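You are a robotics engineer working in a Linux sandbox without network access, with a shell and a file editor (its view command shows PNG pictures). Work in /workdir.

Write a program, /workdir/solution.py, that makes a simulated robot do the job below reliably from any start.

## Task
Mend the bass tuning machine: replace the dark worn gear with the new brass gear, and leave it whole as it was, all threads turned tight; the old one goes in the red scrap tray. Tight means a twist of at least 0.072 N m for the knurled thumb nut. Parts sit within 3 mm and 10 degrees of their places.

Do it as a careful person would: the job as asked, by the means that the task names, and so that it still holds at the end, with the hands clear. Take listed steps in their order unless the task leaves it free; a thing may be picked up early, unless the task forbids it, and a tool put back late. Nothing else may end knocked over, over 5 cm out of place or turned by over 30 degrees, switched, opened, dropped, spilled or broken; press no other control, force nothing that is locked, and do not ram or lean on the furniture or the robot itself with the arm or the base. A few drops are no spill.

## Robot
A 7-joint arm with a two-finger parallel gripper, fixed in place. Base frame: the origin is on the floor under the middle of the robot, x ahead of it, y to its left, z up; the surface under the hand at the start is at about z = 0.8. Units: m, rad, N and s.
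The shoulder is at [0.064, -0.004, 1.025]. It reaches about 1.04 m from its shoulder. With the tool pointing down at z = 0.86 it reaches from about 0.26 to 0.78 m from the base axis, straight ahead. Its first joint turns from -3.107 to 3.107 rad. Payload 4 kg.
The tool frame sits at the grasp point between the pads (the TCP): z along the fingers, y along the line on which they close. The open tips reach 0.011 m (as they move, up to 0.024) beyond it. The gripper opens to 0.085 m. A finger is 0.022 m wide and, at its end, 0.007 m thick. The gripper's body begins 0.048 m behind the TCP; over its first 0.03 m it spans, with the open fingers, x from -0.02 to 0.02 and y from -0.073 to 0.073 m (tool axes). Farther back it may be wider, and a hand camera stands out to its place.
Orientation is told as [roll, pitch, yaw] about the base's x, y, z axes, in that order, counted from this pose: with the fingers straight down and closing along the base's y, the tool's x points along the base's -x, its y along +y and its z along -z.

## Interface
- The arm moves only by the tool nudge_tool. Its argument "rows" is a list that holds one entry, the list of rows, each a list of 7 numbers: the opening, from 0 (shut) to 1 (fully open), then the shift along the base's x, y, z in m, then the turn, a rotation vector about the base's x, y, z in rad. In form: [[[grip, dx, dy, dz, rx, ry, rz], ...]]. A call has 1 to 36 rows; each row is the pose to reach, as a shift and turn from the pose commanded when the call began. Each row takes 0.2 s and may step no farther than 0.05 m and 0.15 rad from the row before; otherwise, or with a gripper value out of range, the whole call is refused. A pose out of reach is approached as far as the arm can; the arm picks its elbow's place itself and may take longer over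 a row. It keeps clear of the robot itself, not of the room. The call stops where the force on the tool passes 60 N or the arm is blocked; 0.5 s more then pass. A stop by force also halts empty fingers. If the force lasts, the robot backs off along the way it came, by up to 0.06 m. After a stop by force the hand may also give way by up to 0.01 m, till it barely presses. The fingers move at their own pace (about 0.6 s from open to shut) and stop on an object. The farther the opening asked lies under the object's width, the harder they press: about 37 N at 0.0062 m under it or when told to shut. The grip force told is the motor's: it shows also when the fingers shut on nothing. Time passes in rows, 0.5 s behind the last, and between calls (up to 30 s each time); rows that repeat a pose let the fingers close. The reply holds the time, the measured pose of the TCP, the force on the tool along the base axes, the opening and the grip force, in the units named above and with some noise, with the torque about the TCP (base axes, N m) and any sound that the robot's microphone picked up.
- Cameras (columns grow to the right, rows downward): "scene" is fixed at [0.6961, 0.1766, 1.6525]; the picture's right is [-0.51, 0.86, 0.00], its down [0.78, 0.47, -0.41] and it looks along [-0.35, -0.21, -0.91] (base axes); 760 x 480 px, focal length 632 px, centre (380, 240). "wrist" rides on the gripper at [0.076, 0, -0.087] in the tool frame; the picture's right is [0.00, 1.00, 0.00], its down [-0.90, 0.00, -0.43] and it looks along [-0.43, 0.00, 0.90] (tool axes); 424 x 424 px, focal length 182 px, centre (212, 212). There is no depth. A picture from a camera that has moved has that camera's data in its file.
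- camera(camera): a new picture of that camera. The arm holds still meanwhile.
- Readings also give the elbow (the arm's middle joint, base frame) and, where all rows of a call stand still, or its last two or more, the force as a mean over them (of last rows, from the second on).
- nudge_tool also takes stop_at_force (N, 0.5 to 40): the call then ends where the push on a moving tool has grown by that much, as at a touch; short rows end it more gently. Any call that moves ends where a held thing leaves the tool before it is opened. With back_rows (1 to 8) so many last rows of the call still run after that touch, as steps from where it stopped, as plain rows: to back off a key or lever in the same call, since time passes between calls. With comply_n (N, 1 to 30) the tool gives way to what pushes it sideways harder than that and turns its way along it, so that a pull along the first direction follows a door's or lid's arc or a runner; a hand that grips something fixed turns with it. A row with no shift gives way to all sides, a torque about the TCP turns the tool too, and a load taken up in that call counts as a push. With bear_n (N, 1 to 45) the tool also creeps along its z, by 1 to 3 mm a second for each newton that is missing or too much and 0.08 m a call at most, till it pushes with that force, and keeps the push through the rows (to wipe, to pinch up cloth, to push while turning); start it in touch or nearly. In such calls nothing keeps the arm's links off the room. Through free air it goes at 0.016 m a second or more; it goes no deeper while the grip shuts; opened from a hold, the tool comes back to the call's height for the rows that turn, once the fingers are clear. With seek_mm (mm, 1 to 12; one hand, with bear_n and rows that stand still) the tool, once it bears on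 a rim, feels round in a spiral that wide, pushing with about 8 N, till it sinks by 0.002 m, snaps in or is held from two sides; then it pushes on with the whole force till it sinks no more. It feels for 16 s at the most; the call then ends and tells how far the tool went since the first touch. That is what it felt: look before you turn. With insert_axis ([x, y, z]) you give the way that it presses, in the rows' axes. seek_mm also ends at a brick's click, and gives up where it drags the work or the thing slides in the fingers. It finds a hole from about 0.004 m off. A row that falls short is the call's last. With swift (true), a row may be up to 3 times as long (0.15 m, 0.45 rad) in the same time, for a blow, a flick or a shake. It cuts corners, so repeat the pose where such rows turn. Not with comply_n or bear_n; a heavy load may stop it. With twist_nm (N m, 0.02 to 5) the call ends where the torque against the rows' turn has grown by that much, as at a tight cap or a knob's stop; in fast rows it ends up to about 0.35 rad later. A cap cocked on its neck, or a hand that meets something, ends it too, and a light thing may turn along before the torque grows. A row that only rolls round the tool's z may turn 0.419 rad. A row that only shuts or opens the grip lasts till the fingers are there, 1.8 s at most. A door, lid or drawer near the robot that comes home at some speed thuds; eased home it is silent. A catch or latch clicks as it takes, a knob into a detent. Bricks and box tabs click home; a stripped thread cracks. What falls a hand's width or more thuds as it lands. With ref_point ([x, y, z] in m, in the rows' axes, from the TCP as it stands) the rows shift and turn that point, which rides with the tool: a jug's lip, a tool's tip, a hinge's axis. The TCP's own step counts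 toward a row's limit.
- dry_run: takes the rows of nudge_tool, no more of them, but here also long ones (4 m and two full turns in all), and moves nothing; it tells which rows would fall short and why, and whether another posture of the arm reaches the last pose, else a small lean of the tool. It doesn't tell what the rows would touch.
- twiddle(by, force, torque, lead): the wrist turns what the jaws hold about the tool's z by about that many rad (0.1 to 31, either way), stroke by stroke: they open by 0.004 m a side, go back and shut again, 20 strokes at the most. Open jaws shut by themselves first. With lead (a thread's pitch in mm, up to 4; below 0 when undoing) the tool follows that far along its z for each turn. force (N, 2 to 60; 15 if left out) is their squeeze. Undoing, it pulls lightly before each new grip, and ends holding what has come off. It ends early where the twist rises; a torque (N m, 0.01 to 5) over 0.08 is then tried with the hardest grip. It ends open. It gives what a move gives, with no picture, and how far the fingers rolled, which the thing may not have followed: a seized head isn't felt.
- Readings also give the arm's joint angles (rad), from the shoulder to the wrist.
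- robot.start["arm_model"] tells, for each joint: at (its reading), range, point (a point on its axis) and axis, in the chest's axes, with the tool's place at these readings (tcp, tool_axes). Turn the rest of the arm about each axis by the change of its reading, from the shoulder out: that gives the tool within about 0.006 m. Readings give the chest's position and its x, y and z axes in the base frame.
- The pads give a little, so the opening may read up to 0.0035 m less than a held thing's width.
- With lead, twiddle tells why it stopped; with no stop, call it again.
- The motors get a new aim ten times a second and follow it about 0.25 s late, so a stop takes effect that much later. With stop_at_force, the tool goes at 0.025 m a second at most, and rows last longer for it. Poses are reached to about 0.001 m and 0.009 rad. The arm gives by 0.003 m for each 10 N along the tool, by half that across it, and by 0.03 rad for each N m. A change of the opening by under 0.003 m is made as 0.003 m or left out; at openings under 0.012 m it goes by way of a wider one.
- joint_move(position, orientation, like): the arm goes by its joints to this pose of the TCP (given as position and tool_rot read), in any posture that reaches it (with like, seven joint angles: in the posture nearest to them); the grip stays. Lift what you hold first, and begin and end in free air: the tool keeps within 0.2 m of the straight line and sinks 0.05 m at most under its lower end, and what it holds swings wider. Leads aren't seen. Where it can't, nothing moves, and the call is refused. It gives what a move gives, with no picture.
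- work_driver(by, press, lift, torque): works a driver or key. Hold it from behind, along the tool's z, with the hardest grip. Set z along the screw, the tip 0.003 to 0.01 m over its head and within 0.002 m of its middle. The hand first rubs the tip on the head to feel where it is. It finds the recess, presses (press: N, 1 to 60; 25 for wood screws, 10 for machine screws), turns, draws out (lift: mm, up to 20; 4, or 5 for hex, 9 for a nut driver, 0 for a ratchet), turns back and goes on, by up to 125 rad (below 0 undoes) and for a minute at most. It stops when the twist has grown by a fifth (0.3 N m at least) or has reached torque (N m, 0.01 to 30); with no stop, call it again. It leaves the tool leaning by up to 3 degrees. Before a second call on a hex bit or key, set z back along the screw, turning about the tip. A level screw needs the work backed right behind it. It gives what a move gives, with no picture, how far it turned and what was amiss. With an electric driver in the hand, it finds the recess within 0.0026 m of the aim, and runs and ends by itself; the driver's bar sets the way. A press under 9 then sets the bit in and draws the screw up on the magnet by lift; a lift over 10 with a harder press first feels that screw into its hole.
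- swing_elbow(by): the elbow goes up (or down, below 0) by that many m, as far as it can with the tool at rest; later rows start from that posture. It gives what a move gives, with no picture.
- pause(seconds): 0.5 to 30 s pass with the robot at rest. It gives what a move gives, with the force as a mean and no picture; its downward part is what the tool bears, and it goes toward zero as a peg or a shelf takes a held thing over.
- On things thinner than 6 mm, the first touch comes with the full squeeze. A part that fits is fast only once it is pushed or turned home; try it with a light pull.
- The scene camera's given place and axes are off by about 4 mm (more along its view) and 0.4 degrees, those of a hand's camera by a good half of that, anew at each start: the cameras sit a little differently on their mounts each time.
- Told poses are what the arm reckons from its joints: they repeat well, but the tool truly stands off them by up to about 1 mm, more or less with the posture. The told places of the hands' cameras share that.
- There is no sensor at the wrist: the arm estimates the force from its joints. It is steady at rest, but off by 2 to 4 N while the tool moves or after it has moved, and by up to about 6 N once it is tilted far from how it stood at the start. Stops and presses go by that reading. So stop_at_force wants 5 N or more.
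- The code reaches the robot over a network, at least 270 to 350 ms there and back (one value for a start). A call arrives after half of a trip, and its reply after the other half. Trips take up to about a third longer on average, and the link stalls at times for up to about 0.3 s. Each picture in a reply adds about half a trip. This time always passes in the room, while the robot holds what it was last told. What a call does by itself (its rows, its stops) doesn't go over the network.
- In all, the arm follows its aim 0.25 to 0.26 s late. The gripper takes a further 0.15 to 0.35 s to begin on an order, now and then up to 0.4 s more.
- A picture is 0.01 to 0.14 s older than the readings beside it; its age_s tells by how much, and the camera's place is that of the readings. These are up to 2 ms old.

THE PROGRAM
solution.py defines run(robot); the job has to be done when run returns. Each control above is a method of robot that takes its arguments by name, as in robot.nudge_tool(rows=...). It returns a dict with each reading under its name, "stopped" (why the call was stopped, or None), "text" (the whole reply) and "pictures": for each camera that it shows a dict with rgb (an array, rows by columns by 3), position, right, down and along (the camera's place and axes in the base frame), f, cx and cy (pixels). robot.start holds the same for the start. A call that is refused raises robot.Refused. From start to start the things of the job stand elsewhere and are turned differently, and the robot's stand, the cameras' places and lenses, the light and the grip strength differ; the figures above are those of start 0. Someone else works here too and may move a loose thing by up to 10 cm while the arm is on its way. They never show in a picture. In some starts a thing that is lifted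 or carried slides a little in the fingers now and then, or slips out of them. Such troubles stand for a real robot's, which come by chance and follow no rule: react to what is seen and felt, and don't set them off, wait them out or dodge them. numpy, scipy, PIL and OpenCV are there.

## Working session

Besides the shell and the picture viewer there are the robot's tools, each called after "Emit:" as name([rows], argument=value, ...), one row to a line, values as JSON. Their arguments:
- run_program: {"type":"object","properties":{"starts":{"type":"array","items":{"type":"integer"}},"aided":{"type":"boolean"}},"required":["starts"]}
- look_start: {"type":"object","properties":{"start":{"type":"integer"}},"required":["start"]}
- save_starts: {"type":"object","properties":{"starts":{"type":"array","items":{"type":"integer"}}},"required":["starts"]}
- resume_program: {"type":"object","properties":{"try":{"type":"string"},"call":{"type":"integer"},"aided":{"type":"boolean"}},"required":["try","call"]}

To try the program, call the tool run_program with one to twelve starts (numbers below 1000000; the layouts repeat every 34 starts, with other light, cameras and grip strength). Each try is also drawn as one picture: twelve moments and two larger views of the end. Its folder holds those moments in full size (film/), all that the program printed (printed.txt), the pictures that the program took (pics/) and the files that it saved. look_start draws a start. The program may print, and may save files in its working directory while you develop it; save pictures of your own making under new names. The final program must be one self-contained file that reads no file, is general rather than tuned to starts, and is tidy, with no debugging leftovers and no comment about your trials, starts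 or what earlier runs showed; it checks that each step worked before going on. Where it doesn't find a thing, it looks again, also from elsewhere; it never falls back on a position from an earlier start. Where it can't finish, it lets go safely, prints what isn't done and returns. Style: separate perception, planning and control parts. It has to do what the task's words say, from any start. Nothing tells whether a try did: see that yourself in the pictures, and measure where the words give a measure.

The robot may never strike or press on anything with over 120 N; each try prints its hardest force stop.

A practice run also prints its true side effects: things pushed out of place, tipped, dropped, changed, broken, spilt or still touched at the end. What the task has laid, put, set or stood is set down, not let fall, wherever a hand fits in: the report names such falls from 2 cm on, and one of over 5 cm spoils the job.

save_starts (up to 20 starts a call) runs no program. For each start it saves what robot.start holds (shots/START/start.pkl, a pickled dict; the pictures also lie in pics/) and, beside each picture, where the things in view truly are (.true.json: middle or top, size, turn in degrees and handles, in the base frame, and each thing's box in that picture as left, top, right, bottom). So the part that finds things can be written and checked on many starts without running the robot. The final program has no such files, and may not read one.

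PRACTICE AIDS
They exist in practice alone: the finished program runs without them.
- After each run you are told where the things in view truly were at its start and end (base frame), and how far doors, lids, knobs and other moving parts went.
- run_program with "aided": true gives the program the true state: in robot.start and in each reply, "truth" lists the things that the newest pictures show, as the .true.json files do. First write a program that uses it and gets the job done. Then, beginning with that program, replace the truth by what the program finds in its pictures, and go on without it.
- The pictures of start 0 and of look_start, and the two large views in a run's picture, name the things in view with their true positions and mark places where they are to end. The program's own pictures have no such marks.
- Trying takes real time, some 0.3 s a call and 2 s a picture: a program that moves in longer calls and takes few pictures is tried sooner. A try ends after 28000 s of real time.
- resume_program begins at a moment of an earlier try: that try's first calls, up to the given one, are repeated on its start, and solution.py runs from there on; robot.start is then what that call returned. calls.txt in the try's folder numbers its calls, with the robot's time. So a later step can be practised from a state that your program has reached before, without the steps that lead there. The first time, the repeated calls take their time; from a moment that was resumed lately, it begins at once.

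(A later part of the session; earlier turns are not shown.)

Emit:
run_program(starts=[216,217,218,219,220,221,222,223,224,225,226,227], aided=false)

```text
start 216: the program ran to its end; ended at 733 s after 174 calls; force stops 0; side effects: none; picture: runs/041_start216/film.png
truly, at the start (base frame, m): new brass gear middle [0.505, -0.035, 0.805], turned -133.0 degrees; white thrust washer middle [0.615, 0.02, 0.856], turned -90.0 degrees; knurled thumb nut middle [0.615, 0.02, 0.864], turned -90.0 degrees; dark worn gear middle [0.615, 0.02, 0.848], turned -90.0 degrees; scrap top [0.634, 0.247, 0.804], turned -69.0 degrees; red scrap tray middle [0.634, 0.247, 0.81], turned -69.0 degrees; first tuning peg middle [0.698, 0.185, 0.833], turned to -0.0 degrees (shut 0.0, open 360.0); second tuning peg middle [0.698, 0.151, 0.833], turned to -0.0 degrees (shut 0.0, open 360.0); third tuning peg middle [0.698, 0.117, 0.833], turned to -0.0 degrees (shut 0.0, open 360.0); cork-faced neck rest middle [0.75, 0.3, 0.818], turned -90.0 degrees
truly, at the end (base frame, m): new brass gear middle [0.615, 0.02, 0.848], turned -98.0 degrees; white thrust washer middle [0.615, 0.02, 0.856], turned -108.0 degrees; knurled thumb nut middle [0.615, 0.02, 0.864], turned -123.0 degrees; dark worn gear middle [0.629, 0.258, 0.808], turned -89.0 degrees; scrap top [0.634, 0.247, 0.804], turned -69.0 degrees; third tuning peg middle [0.698, 0.117, 0.833], turned to -0.0 degrees (shut 0.0, open 360.0); second tuning peg middle [0.698, 0.151, 0.833], turned to -0.0 degrees (shut 0.0, open 360.0); first tuning peg middle [0.698, 0.185, 0.833], turned to -0.0 degrees (shut 0.0, open 360.0); red scrap tray middle [0.634, 0.247, 0.81], turned -69.0 degrees; red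 test probe middle [0.745, -0.1, 0.806], turned -90.0 degrees; nine volt battery middle [0.698, -0.2, 0.808], turned 180.0 degrees; fifth tuning peg middle [0.802, 0.151, 0.833], turned to 0.0 degrees (shut 0.0, open 360.0); fourth tuning peg middle [0.802, 0.185, 0.833], turned to 0.0 degrees (shut 0.0, open 360.0); cork-faced neck rest middle [0.75, 0.3, 0.818], turned -90.0 degrees
truly, parts that move: first tuning peg turns from 0 (shut) to 360 (open) degrees: -0 at the start, -0 to -0 on the way, -0 at the end; second tuning peg turns from 0 (shut) to 360 (open) degrees: -0 at the start, -0 to -0 on the way, -0 at the end; third tuning peg turns from 0 (shut) to 360 (open) degrees: -0 at the start, -0 to -0 on the way, -0 at the end; sixth tuning peg turns from 0 (shut) to 360 (open) degrees: 0 at the start, 0 to 0 on the way, 0 at the end; fifth tuning peg turns from 0 (shut) to 360 (open) degrees: 0 at the start, 0 to 0 on the way, 0 at the end; fourth tuning peg turns from 0 (shut) to 360 (open) degrees: 0 at the start, 0 to 0 on the way, 0 at the end; third string post turns from 0 (shut) to 360 (open) degrees: -0 at the start, -0 to -0 on the way, -0 at the end; second string post turns from 0 (shut) to 360 (open) degrees: -0 at the start, -0 to -0 on the way, -0 at the end
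Done: the brass gear is in, the nut is tight and the worn gear lies in the tray.

start 217: the program ran to its end; ended at 744 s after 178 calls; force stops 0; side effects: none; picture: runs/041_start217/film.png
truly, at the start (base frame, m): new brass gear middle [0.568, 0.02, 0.805], turned 0.0 degrees; knurled thumb nut middle [0.665, 0.02, 0.864], turned -90.0 degrees; dark worn gear middle [0.665, 0.02, 0.848], turned -90.0 degrees; scrap top [0.673, 0.164, 0.804], turned -111.0 degrees
truly, at the end (base frame, m): new brass gear middle [0.665, 0.02, 0.848], turned 0.0 degrees; white thrust washer middle [0.665, 0.02, 0.856], turned -102.0 degrees; knurled thumb nut middle [0.665, 0.02, 0.864], turned 41.0 degrees; dark worn gear middle [0.673, 0.163, 0.808], turned -90.0 degrees; scrap top [0.673, 0.164, 0.804], turned -111.0 degrees; red scrap tray middle [0.673, 0.164, 0.81], turned -111.0 degrees; third tuning peg middle [0.748, 0.117, 0.833], turned to -0.0 degrees (shut 0.0, open 360.0); second tuning peg middle [0.748, 0.151, 0.833], turned to -0.0 degrees (shut 0.0, open 360.0); first tuning peg middle [0.748, 0.185, 0.833], turned to -0.0 degrees (shut 0.0, open 360.0); black test probe middle [0.795, -0.02, 0.806], turned -90.0 degrees; red test probe middle [0.795, -0.1, 0.806], turned -90.0 degrees; nine volt battery middle [0.748, -0.2, 0.808], turned 180.0 degrees; sixth tuning peg middle [0.852, 0.117, 0.833], turned to 0.0 degrees (shut 0.0, open 360.0); fifth tuning peg middle [0.852, 0.151, 0.833], turned to 0.0 degrees (shut 0.0, open 360.0); fourth tuning peg middle [0.852, 0.185, 0.833], turned to 0.0 degrees (shut 0.0, open 360.0); cork-faced neck rest middle [0.8, 0.3, 0.818], turned -90.0 degrees
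truly, parts that move: third tuning peg turns from 0 (shut) to 360 (open) degrees: -0 at the start, -0 to -0 on the way, -0 at the end; second tuning peg turns from 0 (shut) to 360 (open) degrees: -0 at the start, -0 to -0 on the way, -0 at the end; first tuning peg turns from 0 (shut) to 360 (open) degrees: -0 at the start, -0 to -0 on the way, -0 at the end; sixth tuning peg turns from 0 (shut) to 360 (open) degrees: 0 at the start, 0 to 0 on the way, 0 at the end; fifth tuning peg turns from 0 (shut) to 360 (open) degrees: 0 at the start, 0 to 0 on the way, 0 at the end; fourth tuning peg turns from 0 (shut) to 360 (open) degrees: 0 at the start, 0 to 0 on the way, 0 at the end; third string post turns from 0 (shut) to 360 (open) degrees: -0 at the start, -0 to -0 on the way, -0 at the end; second string post turns from 0 (shut) to 360 (open) degrees: -0 at the start, -0 to -0 on the way, -0 at the end
Done: the brass gear is in, the nut is tight and the worn gear lies in the tray.

start 218: the program ran to its end; ended at 683 s after 169 calls; force stops 0; side effects: none; picture: runs/041_start218/film.png
truly, at the start (base frame, m): new brass gear middle [0.501, 0.065, 0.805], turned 170.0 degrees; knurled thumb nut middle [0.615, 0.07, 0.864], turned -90.0 degrees; dark worn gear middle [0.615, 0.07, 0.848], turned -90.0 degrees; scrap top [0.695, 0.194, 0.804], turned -82.0 degrees; third tuning peg middle [0.698, 0.167, 0.833], turned to -0.0 degrees (shut 0.0, open 360.0); second tuning peg middle [0.698, 0.201, 0.833], turned to -0.0 degrees (shut 0.0, open 360.0); first tuning peg middle [0.698, 0.235, 0.833], turned to -0.0 degrees (shut 0.0, open 360.0); red scrap tray middle [0.695, 0.194, 0.81], turned -82.0 degrees
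truly, at the end (base frame, m): new brass gear middle [0.615, 0.07, 0.848], turned 180.0 degrees; white thrust washer middle [0.615, 0.07, 0.856], turned -87.0 degrees; knurled thumb nut middle [0.615, 0.07, 0.864], turned 178.0 degrees; dark worn gear middle [0.673, 0.21, 0.808], turned -89.0 degrees; scrap top [0.695, 0.194, 0.804], turned -82.0 degrees; third tuning peg middle [0.698, 0.167, 0.833], turned to -0.0 degrees (shut 0.0, open 360.0); second tuning peg middle [0.698, 0.201, 0.833], turned to -0.0 degrees (shut 0.0, open 360.0); red scrap tray middle [0.695, 0.194, 0.81], turned -82.0 degrees; first tuning peg middle [0.698, 0.235, 0.833], turned to -0.0 degrees (shut 0.0, open 360.0); black test probe middle [0.745, 0.03, 0.806], turned -90.0 degrees; red test probe middle [0.745, -0.05, 0.806], turned -90.0 degrees; nine volt battery middle [0.698, -0.15, 0.808], turned 180.0 degrees; sixth tuning peg middle [0.802, 0.167, 0.833], turned to 0.0 degrees (shut 0.0, open 360.0); fifth tuning peg middle [0.802, 0.201, 0.833], turned to 0.0 degrees (shut 0.0, open 360.0); fourth tuning peg middle [0.802, 0.235, 0.833], turned to 0.0 degrees (shut 0.0, open 360.0)
truly, parts that move: third tuning peg turns from 0 (shut) to 360 (open) degrees: -0 at the start, -0 to -0 on the way, -0 at the end; second tuning peg turns from 0 (shut) to 360 (open) degrees: -0 at the start, -0 to -0 on the way, -0 at the end; first tuning peg turns from 0 (shut) to 360 (open) degrees: -0 at the start, -0 to -0 on the way, -0 at the end; sixth tuning peg turns from 0 (shut) to 360 (open) degrees: 0 at the start, 0 to 0 on the way, 0 at the end; fifth tuning peg turns from 0 (shut) to 360 (open) degrees: 0 at the start, 0 to 0 on the way, 0 at the end; fourth tuning peg turns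 from 0 (shut) to 360 (open) degrees: 0 at the start, 0 to 0 on the way, 0 at the end; third string post turns from 0 (shut) to 360 (open) degrees: -0 at the start, -0 to -0 on the way, -0 at the end; second string post turns from 0 (shut) to 360 (open) degrees: -0 at the start, -0 to -0 on the way, -0 at the end
Done: the brass gear is in, the nut is tight and the worn gear lies in the tray.

start 219: the program ran to its end; ended at 734 s after 177 calls; force stops 0; side effects: none; picture: runs/041_start219/film.png
truly, at the start (base frame, m): new brass gear middle [0.63, -0.267, 0.805], turned 136.0 degrees; white thrust washer middle [0.715, -0.18, 0.856], turned -90.0 degrees; knurled thumb nut middle [0.715, -0.18, 0.864], turned -90.0 degrees; dark worn gear middle [0.715, -0.18, 0.848], turned -90.0 degrees; scrap top [0.706, 0.001, 0.804], turned -59.0 degrees
truly, at the end (base frame, m): new brass gear middle [0.715, -0.18, 0.848], turned 180.0 degrees; white thrust washer middle [0.715, -0.18, 0.856], turned -50.0 degrees; knurled thumb nut middle [0.715, -0.18, 0.864], turned 30.0 degrees; dark worn gear middle [0.708, -0.002, 0.808], turned -87.0 degrees; scrap top [0.706, 0.001, 0.804], turned -59.0 degrees; red scrap tray middle [0.706, 0.001, 0.81], turned -59.0 degrees; third tuning peg middle [0.798, -0.083, 0.833], turned to -0.0 degrees (shut 0.0, open 360.0); second tuning peg middle [0.798, -0.049, 0.833], turned to -0.0 degrees (shut 0.0, open 360.0); first tuning peg middle [0.798, -0.015, 0.833], turned to -0.0 degrees (shut 0.0, open 360.0); black test probe middle [0.845, -0.22, 0.806], turned -90.0 degrees; red test probe middle [0.845, -0.3, 0.806], turned -90.0 degrees; nine volt battery middle [0.798, -0.4, 0.808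], turned 180.0 degrees; sixth tuning peg middle [0.902, -0.083, 0.833], turned to 0.0 degrees (shut 0.0, open 360.0); fifth tuning peg middle [0.902, -0.049, 0.833], turned to 0.0 degrees (shut 0.0, open 360.0); fourth tuning peg middle [0.902, -0.015, 0.833], turned to 0.0 degrees (shut 0.0, open 360.0); cork-faced neck rest middle [0.85, 0.1, 0.818], turned -90.0 degrees
truly, parts that move: third tuning peg turns from 0 (shut) to 360 (open) degrees: -0 at the start, -0 to -0 on the way, -0 at the end; second tuning peg turns from 0 (shut) to 360 (open) degrees: -0 at the start, -0 to -0 on the way, -0 at the end; first tuning peg turns from 0 (shut) to 360 (open) degrees: -0 at the start, -0 to -0 on the way, -0 at the end; sixth tuning peg turns from 0 (shut) to 360 (open) degrees: 0 at the start, 0 to 0 on the way, 0 at the end; fifth tuning peg turns from 0 (shut) to 360 (open) degrees: 0 at the start, 0 to 0 on the way, 0 at the end; fourth tuning peg turns from 0 (shut) to 360 (open) degrees: 0 at the start, 0 to 0 on the way, 0 at the end; second string post turns from 0 (shut) to 360 (open) degrees: -0 at the start, -0 to -0 on the way, -0 at the end; first string post turns from 0 (shut) to 360 (open) degrees: -0 at the start, -0 to -0 on the way, -0 at the end
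Done: the brass gear is in, the nut is tight and the worn gear lies in the tray.

start 220: the program ran to its end; ended at 743 s after 188 calls; force stops 0; side effects: none; picture: runs/041_start220/film.png
truly, at the start (base frame, m): new brass gear middle [0.454, -0.352, 0.805], turned 137.0 degrees; white thrust washer middle [0.565, -0.13, 0.856], turned -90.0 degrees; knurled thumb nut middle [0.565, -0.13, 0.864], turned -90.0 degrees; dark worn gear middle [0.565, -0.13, 0.848], turned -90.0 degrees; scrap top [0.582, 0.052, 0.804], turned -105.0 degrees
truly, at the end (base frame, m): new brass gear middle [0.565, -0.13, 0.848], turned 177.0 degrees; white thrust washer middle [0.565, -0.13, 0.856], turned -86.0 degrees; knurled thumb nut middle [0.565, -0.13, 0.864], turned -121.0 degrees; dark worn gear middle [0.581, 0.047, 0.808], turned -83.0 degrees; scrap top [0.582, 0.052, 0.804], turned -105.0 degrees; third tuning peg middle [0.648, -0.033, 0.833], turned to -0.0 degrees (shut 0.0, open 360.0); second tuning peg middle [0.648, 0.001, 0.833], turned to -0.0 degrees (shut 0.0, open 360.0); red scrap tray middle [0.582, 0.052, 0.81], turned -105.0 degrees; first tuning peg middle [0.648, 0.035, 0.833], turned to -0.0 degrees (shut 0.0, open 360.0); black test probe middle [0.695, -0.17, 0.806], turned -90.0 degrees; red test probe middle [0.695, -0.25, 0.806], turned -90.0 degrees; sixth tuning peg middle [0.752, -0.033, 0.833], turned to 0.0 degrees (shut 0.0, open 360.0); fifth tuning peg middle [0.752, 0.001, 0.833], turned to 0.0 degrees (shut 0.0, open 360.0); fourth tuning peg middle [0.752, 0.035, 0.833], turned to 0.0 degrees (shut 0.0, open 360.0); cork-faced neck rest middle [0.7, 0.15, 0.818], turned -90.0 degrees
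truly, parts that move: third tuning peg turns from 0 (shut) to 360 (open) degrees: -0 at the start, -0 to -0 on the way, -0 at the end; second tuning peg turns from 0 (shut) to 360 (open) degrees: -0 at the start, -0 to -0 on the way, -0 at the end; first tuning peg turns from 0 (shut) to 360 (open) degrees: -0 at the start, -0 to -0 on the way, -0 at the end; sixth tuning peg turns from 0 (shut) to 360 (open) degrees: 0 at the start, 0 to 0 on the way, 0 at the end; fifth tuning peg turns from 0 (shut) to 360 (open) degrees: 0 at the start, 0 to 0 on the way, 0 at the end; fourth tuning peg turns from 0 (shut) to 360 (open) degrees: 0 at the start, 0 to 0 on the way, 0 at the end; first string post turns from 0 (shut) to 360 (open) degrees: -0 at the start, -0 to -0 on the way, -0 at the end; sixth string post turns from 0 (shut) to 360 (open) degrees: 0 at the start, 0 to 0 on the way, 0 at the end
The thumb nut got away; finding it again.
Done: the brass gear is in, the nut is tight and the worn gear lies in the tray.

start 221: the program ran to its end; ended at 704 s after 168 calls; force stops 0; side effects: none; picture: runs/041_start221/film.png
truly, at the start (base frame, m): new brass gear middle [0.522, -0.298, 0.805], turned -7.0 degrees; knurled thumb nut middle [0.615, -0.08, 0.864], turned -90.0 degrees; dark worn gear middle [0.615, -0.08, 0.848], turned -90.0 degrees; scrap top [0.658, 0.063, 0.804], turned -58.0 degrees
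truly, at the end (base frame, m): new brass gear middle [0.615, -0.08, 0.848], turned -3.0 degrees; white thrust washer middle [0.615, -0.08, 0.856], turned -91.0 degrees; knurled thumb nut middle [0.615, -0.08, 0.864], turned -93.0 degrees; dark worn gear middle [0.651, 0.071, 0.808], turned -90.0 degrees; scrap top [0.658, 0.063, 0.804], turned -58.0 degrees; third tuning peg middle [0.698, 0.017, 0.833], turned to -0.0 degrees (shut 0.0, open 360.0); red scrap tray middle [0.658, 0.063, 0.81], turned -58.0 degrees; second tuning peg middle [0.698, 0.051, 0.833], turned to -0.0 degrees (shut 0.0, open 360.0); first tuning peg middle [0.698, 0.085, 0.833], turned to -0.0 degrees (shut 0.0, open 360.0); black test probe middle [0.745, -0.12, 0.806], turned -90.0 degrees; red test probe middle [0.745, -0.2, 0.806], turned -90.0 degrees; nine volt battery middle [0.698, -0.3, 0.808], turned -180.0 degrees; sixth tuning peg middle [0.802, 0.017, 0.833], turned to 0.0 degrees (shut 0.0, open 360.0); fifth tuning peg middle [0.802, 0.051, 0.833], turned to 0.0 degrees (shut 0.0, open 360.0); fourth tuning peg middle [0.802, 0.085, 0.833], turned to 0.0 degrees (shut 0.0, open 360.0); cork-faced neck rest middle [0.75, 0.2, 0.818], turned -90.0 degrees
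truly, parts that move: third tuning peg turns from 0 (shut) to 360 (open) degrees: -0 at the start, -0 to -0 on the way, -0 at the end; second tuning peg turns from 0 (shut) to 360 (open) degrees: -0 at the start, -0 to -0 on the way, -0 at the end; first tuning peg turns from 0 (shut) to 360 (open) degrees: -0 at the start, -0 to -0 on the way, -0 at the end; sixth tuning peg turns from 0 (shut) to 360 (open) degrees: 0 at the start, 0 to 0 on the way, 0 at the end; fifth tuning peg turns from 0 (shut) to 360 (open) degrees: 0 at the start, 0 to 0 on the way, 0 at the end; fourth tuning peg turns from 0 (shut) to 360 (open) degrees: 0 at the start, 0 to 0 on the way, 0 at the end; third string post turns from 0 (shut) to 360 (open) degrees: -0 at the start, -0 to -0 on the way, -0 at the end; sixth string post turns from 0 (shut) to 360 (open) degrees: 0 at the start, 0 to 0 on the way, 0 at the end
Done: the brass gear is in, the nut is tight and the worn gear lies in the tray.

start 222: the program ran to its end; ended at 727 s after 167 calls; force stops 0; side effects: none; picture: runs/041_start222/film.png
truly, at the start (base frame, m): new brass gear middle [0.452, -0.262, 0.805], turned -180.0 degrees; white thrust washer middle [0.615, -0.08, 0.856], turned -90.0 degrees; knurled thumb nut middle [0.615, -0.08, 0.864], turned -90.0 degrees; dark worn gear middle [0.615, -0.08, 0.848], turned -90.0 degrees; scrap top [0.7, 0.049, 0.804], turned -108.0 degrees
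truly, at the end (base frame, m): new brass gear middle [0.615, -0.08, 0.848], turned 177.0 degrees; white thrust washer middle [0.616, -0.08, 0.856], turned -93.0 degrees; knurled thumb nut middle [0.615, -0.08, 0.864], turned -90.0 degrees; dark worn gear middle [0.674, 0.031, 0.808], turned -89.0 degrees; scrap top [0.7, 0.049, 0.804], turned -108.0 degrees; third tuning peg middle [0.698, 0.017, 0.833], turned to -0.0 degrees (shut 0.0, open 360.0); second tuning peg middle [0.698, 0.051, 0.833], turned to -0.0 degrees (shut 0.0, open 360.0); first tuning peg middle [0.698, 0.085, 0.833], turned to -0.0 degrees (shut 0.0, open 360.0); red scrap tray middle [0.7, 0.049, 0.81], turned -108.0 degrees; black test probe middle [0.745, -0.12, 0.806], turned -90.0 degrees; red test probe middle [0.745, -0.2, 0.806], turned -90.0 degrees; nine volt battery middle [0.698, -0.3, 0.808], turned 180.0 degrees; sixth tuning peg middle [0.802, 0.017, 0.833], turned to 0.0 degrees (shut 0.0, open 360.0); fifth tuning peg middle [0.802, 0.051, 0.833], turned to 0.0 degrees (shut 0.0, open 360.0); fourth tuning peg middle [0.802, 0.085, 0.833], turned to 0.0 degrees (shut 0.0, open 360.0); cork-faced neck rest middle [0.75, 0.2, 0.818], turned -90.0 degrees
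truly, parts that move: third tuning peg turns from 0 (shut) to 360 (open) degrees: -0 at the start, -0 to -0 on the way, -0 at the end; second tuning peg turns from 0 (shut) to 360 (open) degrees: -0 at the start, -0 to -0 on the way, -0 at the end; first tuning peg turns from 0 (shut) to 360 (open) degrees: -0 at the start, -0 to -0 on the way, -0 at the end; sixth tuning peg turns from 0 (shut) to 360 (open) degrees: 0 at the start, 0 to 0 on the way, 0 at the end; fifth tuning peg turns from 0 (shut) to 360 (open) degrees: 0 at the start, 0 to 0 on the way, 0 at the end; fourth tuning peg turns from 0 (shut) to 360 (open) degrees: 0 at the start, 0 to 0 on the way, 0 at the end; third string post turns from 0 (shut) to 360 (open) degrees: -0 at the start, -0 to -0 on the way, -0 at the end; sixth string post turns from 0 (shut) to 360 (open) degrees: 0 at the start, 0 to 0 on the way, 0 at the end
Done: the brass gear is in, the nut is tight and the worn gear lies in the tray.

start 223: the program ran to its end; ended at 727 s after 171 calls; force stops 0; side effects: none; picture: runs/041_start223/film.png
truly, at the start (base frame, m): new brass gear middle [0.628, 0.012, 0.805], turned -177.0 degrees; knurled thumb nut middle [0.715, 0.02, 0.864], turned -90.0 degrees; dark worn gear middle [0.715, 0.02, 0.848], turned -90.0 degrees; scrap top [0.704, 0.186, 0.804], turned -72.0 degrees
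truly, at the end (base frame, m): new brass gear middle [0.715, 0.02, 0.848], turned 177.0 degrees; white thrust washer middle [0.715, 0.02, 0.856], turned -69.0 degrees; knurled thumb nut middle [0.715, 0.02, 0.864], turned -70.0 degrees; dark worn gear middle [0.703, 0.188, 0.808], turned -89.0 degrees; scrap top [0.704, 0.186, 0.804], turned -72.0 degrees; red scrap tray middle [0.704, 0.186, 0.81], turned -72.0 degrees; third tuning peg middle [0.798, 0.117, 0.833], turned to -0.0 degrees (shut 0.0, open 360.0); second tuning peg middle [0.798, 0.151, 0.833], turned to -0.0 degrees (shut 0.0, open 360.0); first tuning peg middle [0.798, 0.185, 0.833], turned to -0.0 degrees (shut 0.0, open 360.0); black test probe middle [0.845, -0.02, 0.806], turned -90.0 degrees; red test probe middle [0.845, -0.1, 0.806], turned -90.0 degrees; nine volt battery middle [0.798, -0.2, 0.808], turned 180.0 degrees
truly, parts that move: third tuning peg turns from 0 (shut) to 360 (open) degrees: -0 at the start, -0 to -0 on the way, -0 at the end; second tuning peg turns from 0 (shut) to 360 (open) degrees: -0 at the start, -0 to -0 on the way, -0 at the end; first tuning peg turns from 0 (shut) to 360 (open) degrees: -0 at the start, -0 to -0 on the way, -0 at the end; third string post turns from 0 (shut) to 360 (open) degrees: -0 at the start, -0 to -0 on the way, -0 at the end; second string post turns from 0 (shut) to 360 (open) degrees: -0 at the start, -0 to -0 on the way, -0 at the end; sixth string post turns from 0 (shut) to 360 (open) degrees: 0 at the start, 0 to 0 on the way, 0 at the end; fifth string post turns from 0 (shut) to 360 (open) degrees: 0 at the start, 0 to 0 on the way, 0 at the end; fourth string post turns from 0 (shut) to 360 (open) degrees: 0 at the start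, 0 to 0 on the way, 0 at the end
Done: the brass gear is in, the nut is tight and the worn gear lies in the tray.

start 224: the program ran to its end; ended at 802 s after 222 calls; force stops 0; side effects: none; picture: runs/041_start224/film.png
truly, at the start (base frame, m): new brass gear middle [0.538, -0.124, 0.805], turned 10.0 degrees; white thrust washer middle [0.665, -0.03, 0.856], turned -90.0 degrees; knurled thumb nut middle [0.665, -0.03, 0.864], turned -90.0 degrees; dark worn gear middle [0.665, -0.03, 0.848], turned -90.0 degrees; scrap top [0.652, 0.259, 0.804], turned -90.0 degrees; white index card middle [0.73, -0.39, 0.8], turned -90.0 degrees; nine volt battery middle [0.748, -0.25, 0.808], turned 180.0 degrees
truly, at the end (base frame, m): new brass gear middle [0.665, -0.03, 0.848], turned 90.0 degrees; white thrust washer middle [0.665, -0.031, 0.856], turned -137.0 degrees; knurled thumb nut middle [0.665, -0.03, 0.864], turned 45.0 degrees; dark worn gear middle [0.652, 0.261, 0.808], turned -87.0 degrees; scrap top [0.652, 0.259, 0.804], turned -90.0 degrees; third tuning peg middle [0.748, 0.067, 0.833], turned to -0.0 degrees (shut 0.0, open 360.0); second tuning peg middle [0.748, 0.101, 0.833], turned to -0.0 degrees (shut 0.0, open 360.0); first tuning peg middle [0.748, 0.135, 0.833], turned to -0.0 degrees (shut 0.0, open 360.0); black test probe middle [0.795, -0.07, 0.806], turned -90.0 degrees; red test probe middle [0.795, -0.15, 0.806], turned -90.0 degrees; red scrap tray middle [0.652, 0.259, 0.81], turned -90.0 degrees; sixth tuning peg middle [0.852, 0.067, 0.833], turned to 0.0 degrees (shut 0.0, open 360.0); fifth tuning peg middle [0.852, 0.101, 0.833], turned to 0.0 degrees (shut 0.0, open 360.0); fourth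 tuning peg middle [0.852, 0.135, 0.833], turned to 0.0 degrees (shut 0.0, open 360.0); cork-faced neck rest middle [0.8, 0.25, 0.818], turned -90.0 degrees
truly, parts that move: third tuning peg turns from 0 (shut) to 360 (open) degrees: -0 at the start, -0 to -0 on the way, -0 at the end; second tuning peg turns from 0 (shut) to 360 (open) degrees: -0 at the start, -0 to -0 on the way, -0 at the end; sixth tuning peg turns from 0 (shut) to 360 (open) degrees: 0 at the start, 0 to 0 on the way, 0 at the end; first tuning peg turns from 0 (shut) to 360 (open) degrees: -0 at the start, -0 to -0 on the way, -0 at the end; fifth tuning peg turns from 0 (shut) to 360 (open) degrees: 0 at the start, 0 to 0 on the way, 0 at the end; fourth tuning peg turns from 0 (shut) to 360 (open) degrees: 0 at the start, 0 to 0 on the way, 0 at the end; third string post turns from 0 (shut) to 360 (open) degrees: -0 at the start, -0 to -0 on the way, -0 at the end; sixth string post turns from 0 (shut) to 360 (open) degrees: 0 at the start, 0 to 0 on the way, 0 at the end
The worn gear got away; finding it again.
Done: the brass gear is in, the nut is tight and the worn gear lies in the tray.

start 225: the program ran to its end; ended at 718 s after 179 calls; force stops 0; side effects: none; picture: runs/041_start225/film.png
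truly, at the start (base frame, m): new brass gear middle [0.432, -0.06, 0.805], turned -72.0 degrees; white thrust washer middle [0.565, -0.03, 0.856], turned -90.0 degrees; knurled thumb nut middle [0.565, -0.03, 0.864], turned -90.0 degrees; dark worn gear middle [0.565, -0.03, 0.848], turned -90.0 degrees; scrap top [0.61, 0.114, 0.804], turned -99.0 degrees; first tuning peg middle [0.648, 0.135, 0.833], turned to -0.0 degrees (shut 0.0, open 360.0); red scrap tray middle [0.61, 0.114, 0.81], turned -99.0 degrees; second tuning peg middle [0.648, 0.101, 0.833], turned to -0.0 degrees (shut 0.0, open 360.0)
truly, at the end (base frame, m): new brass gear middle [0.565, -0.03, 0.848], turned -91.0 degrees; white thrust washer middle [0.565, -0.03, 0.856], turned -72.0 degrees; knurled thumb nut middle [0.565, -0.03, 0.864], turned 40.0 degrees; dark worn gear middle [0.603, 0.097, 0.808], turned -82.0 degrees; scrap top [0.609, 0.112, 0.804], turned -98.0 degrees; red scrap tray middle [0.609, 0.112, 0.81], turned -98.0 degrees; second tuning peg middle [0.648, 0.101, 0.833], turned to -0.0 degrees (shut 0.0, open 360.0); first tuning peg middle [0.648, 0.135, 0.833], turned to -0.0 degrees (shut 0.0, open 360.0); red test probe middle [0.695, -0.15, 0.806], turned -90.0 degrees; nine volt battery middle [0.648, -0.25, 0.808], turned 180.0 degrees; fifth tuning peg middle [0.752, 0.101, 0.833], turned to 0.0 degrees (shut 0.0, open 360.0); fourth tuning peg middle [0.752, 0.135, 0.833], turned to 0.0 degrees (shut 0.0, open 360.0); cork-faced neck rest middle [0.7, 0.25, 0.818], turned -90.0 degrees
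truly, parts that move: first tuning peg turns from 0 (shut) to 360 (open) degrees: -0 at the start, -0 to -0 on the way, -0 at the end; second tuning peg turns from 0 (shut) to 360 (open) degrees: -0 at the start, -0 to -0 on the way, -0 at the end; third tuning peg turns from 0 (shut) to 360 (open) degrees: -0 at the start, -0 to -0 on the way, -0 at the end; sixth tuning peg turns from 0 (shut) to 360 (open) degrees: 0 at the start, 0 to 0 on the way, 0 at the end; fifth tuning peg turns from 0 (shut) to 360 (open) degrees: 0 at the start, 0 to 0 on the way, 0 at the end; fourth tuning peg turns from 0 (shut) to 360 (open) degrees: 0 at the start, 0 to 0 on the way, 0 at the end; third string post turns from 0 (shut) to 360 (open) degrees: -0 at the start, -0 to -0 on the way, -0 at the end; second string post turns from 0 (shut) to 360 (open) degrees: -0 at the start, -0 to -0 on the way, -0 at the end
Done: the brass gear is in, the nut is tight and the worn gear lies in the tray.

start 226: the program ran to its end; ended at 714 s after 169 calls; force stops 0; side effects: none; picture: runs/041_start226/film.png
truly, at the start (base frame, m): new brass gear middle [0.604, -0.167, 0.805], turned -149.0 degrees; white thrust washer middle [0.715, -0.13, 0.856], turned -90.0 degrees; knurled thumb nut middle [0.715, -0.13, 0.864], turned -90.0 degrees; dark worn gear middle [0.715, -0.13, 0.848], turned -90.0 degrees; scrap top [0.706, 0.114, 0.804], turned -80.0 degrees
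truly, at the end (base frame, m): new brass gear middle [0.715, -0.13, 0.848], turned -93.0 degrees; white thrust washer middle [0.715, -0.13, 0.856], turned -61.0 degrees; knurled thumb nut middle [0.715, -0.13, 0.864], turned -96.0 degrees; dark worn gear middle [0.706, 0.12, 0.808], turned -90.0 degrees; scrap top [0.706, 0.114, 0.804], turned -80.0 degrees; third tuning peg middle [0.798, -0.033, 0.833], turned to -0.0 degrees (shut 0.0, open 360.0); second tuning peg middle [0.798, 0.001, 0.833], turned to -0.0 degrees (shut 0.0, open 360.0); first tuning peg middle [0.798, 0.035, 0.833], turned to -0.0 degrees (shut 0.0, open 360.0); red scrap tray middle [0.706, 0.114, 0.81], turned -80.0 degrees; black test probe middle [0.845, -0.17, 0.806], turned -90.0 degrees; red test probe middle [0.845, -0.25, 0.806], turned -90.0 degrees; nine volt battery middle [0.798, -0.35, 0.808], turned 180.0 degrees; sixth tuning peg middle [0.902, -0.033, 0.833], turned to 0.0 degrees (shut 0.0, open 360.0); fifth tuning peg middle [0.902, 0.001, 0.833], turned to 0.0 degrees (shut 0.0, open 360.0)
truly, parts that move: third tuning peg turns from 0 (shut) to 360 (open) degrees: -0 at the start, -0 to -0 on the way, -0 at the end; second tuning peg turns from 0 (shut) to 360 (open) degrees: -0 at the start, -0 to -0 on the way, -0 at the end; first tuning peg turns from 0 (shut) to 360 (open) degrees: -0 at the start, -0 to -0 on the way, -0 at the end; sixth tuning peg turns from 0 (shut) to 360 (open) degrees: 0 at the start, 0 to 0 on the way, 0 at the end; fifth tuning peg turns from 0 (shut) to 360 (open) degrees: 0 at the start, 0 to 0 on the way, 0 at the end; third string post turns from 0 (shut) to 360 (open) degrees: -0 at the start, -0 to -0 on the way, -0 at the end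; first string post turns from 0 (shut) to 360 (open) degrees: -0 at the start, -0 to -0 on the way, -0 at the end; sixth string post turns from 0 (shut) to 360 (open) degrees: 0 at the start, 0 to 0 on the way, 0 at the end
Done: the brass gear is in, the nut is tight and the worn gear lies in the tray.

start 227: the program ran to its end; ended at 759 s after 192 calls; force stops 0; side effects: none; picture: runs/041_start227/film.png
truly, at the start (base frame, m): new brass gear middle [0.447, -0.116, 0.805], turned 56.0 degrees; white thrust washer middle [0.565, -0.08, 0.856], turned -90.0 degrees; knurled thumb nut middle [0.565, -0.08, 0.864], turned -90.0 degrees; dark worn gear middle [0.565, -0.08, 0.848], turned -90.0 degrees; scrap top [0.563, 0.074, 0.804], turned -82.0 degrees
truly, at the end (base frame, m): new brass gear middle [0.565, -0.081, 0.848], turned 90.0 degrees; white thrust washer middle [0.565, -0.08, 0.856], turned 22.0 degrees; knurled thumb nut middle [0.565, -0.08, 0.864], turned 50.0 degrees; dark worn gear middle [0.564, 0.069, 0.808], turned -90.0 degrees; scrap top [0.563, 0.074, 0.804], turned -82.0 degrees; red scrap tray middle [0.563, 0.074, 0.81], turned -82.0 degrees; third tuning peg middle [0.648, 0.017, 0.833], turned to -0.0 degrees (shut 0.0, open 360.0); second tuning peg middle [0.648, 0.051, 0.833], turned to -0.0 degrees (shut 0.0, open 360.0); first tuning peg middle [0.648, 0.085, 0.833], turned to -0.0 degrees (shut 0.0, open 360.0); black test probe middle [0.695, -0.12, 0.806], turned -90.0 degrees; sixth string post middle [0.721, 0.017, 0.857], turned to 0.0 degrees (shut 0.0, open 360.0); red test probe middle [0.695, -0.2, 0.806], turned -90.0 degrees; fourth string post middle [0.721, 0.085, 0.857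], turned to 0.0 degrees (shut 0.0, open 360.0); nine volt battery middle [0.648, -0.3, 0.808], turned 180.0 degrees; sixth tuning peg middle [0.752, 0.017, 0.833], turned to 0.0 degrees (shut 0.0, open 360.0); fifth tuning peg middle [0.752, 0.051, 0.833], turned to 0.0 degrees (shut 0.0, open 360.0)
truly, parts that move: third tuning peg turns from 0 (shut) to 360 (open) degrees: -0 at the start, -0 to -0 on the way, -0 at the end; sixth string post turns from 0 (shut) to 360 (open) degrees: 0 at the start, 0 to 0 on the way, 0 at the end; second tuning peg turns from 0 (shut) to 360 (open) degrees: -0 at the start, -0 to -0 on the way, -0 at the end; first tuning peg turns from 0 (shut) to 360 (open) degrees: -0 at the start, -0 to -0 on the way, -0 at the end; sixth tuning peg turns from 0 (shut) to 360 (open) degrees: 0 at the start, 0 to 0 on the way, 0 at the end; fourth string post turns from 0 (shut) to 360 (open) degrees: 0 at the start, 0 to 0 on the way, 0 at the end; fifth tuning peg turns from 0 (shut) to 360 (open) degrees: 0 at the start, 0 to 0 on the way, 0 at the end; fourth tuning peg turns from 0 (shut) to 360 (open) degrees: 0 at the start, 0 to 0 on the way, 0 at the end
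The washer got away; finding it again.
Done: the brass gear is in, the nut is tight and the worn gear lies in the tray.
```

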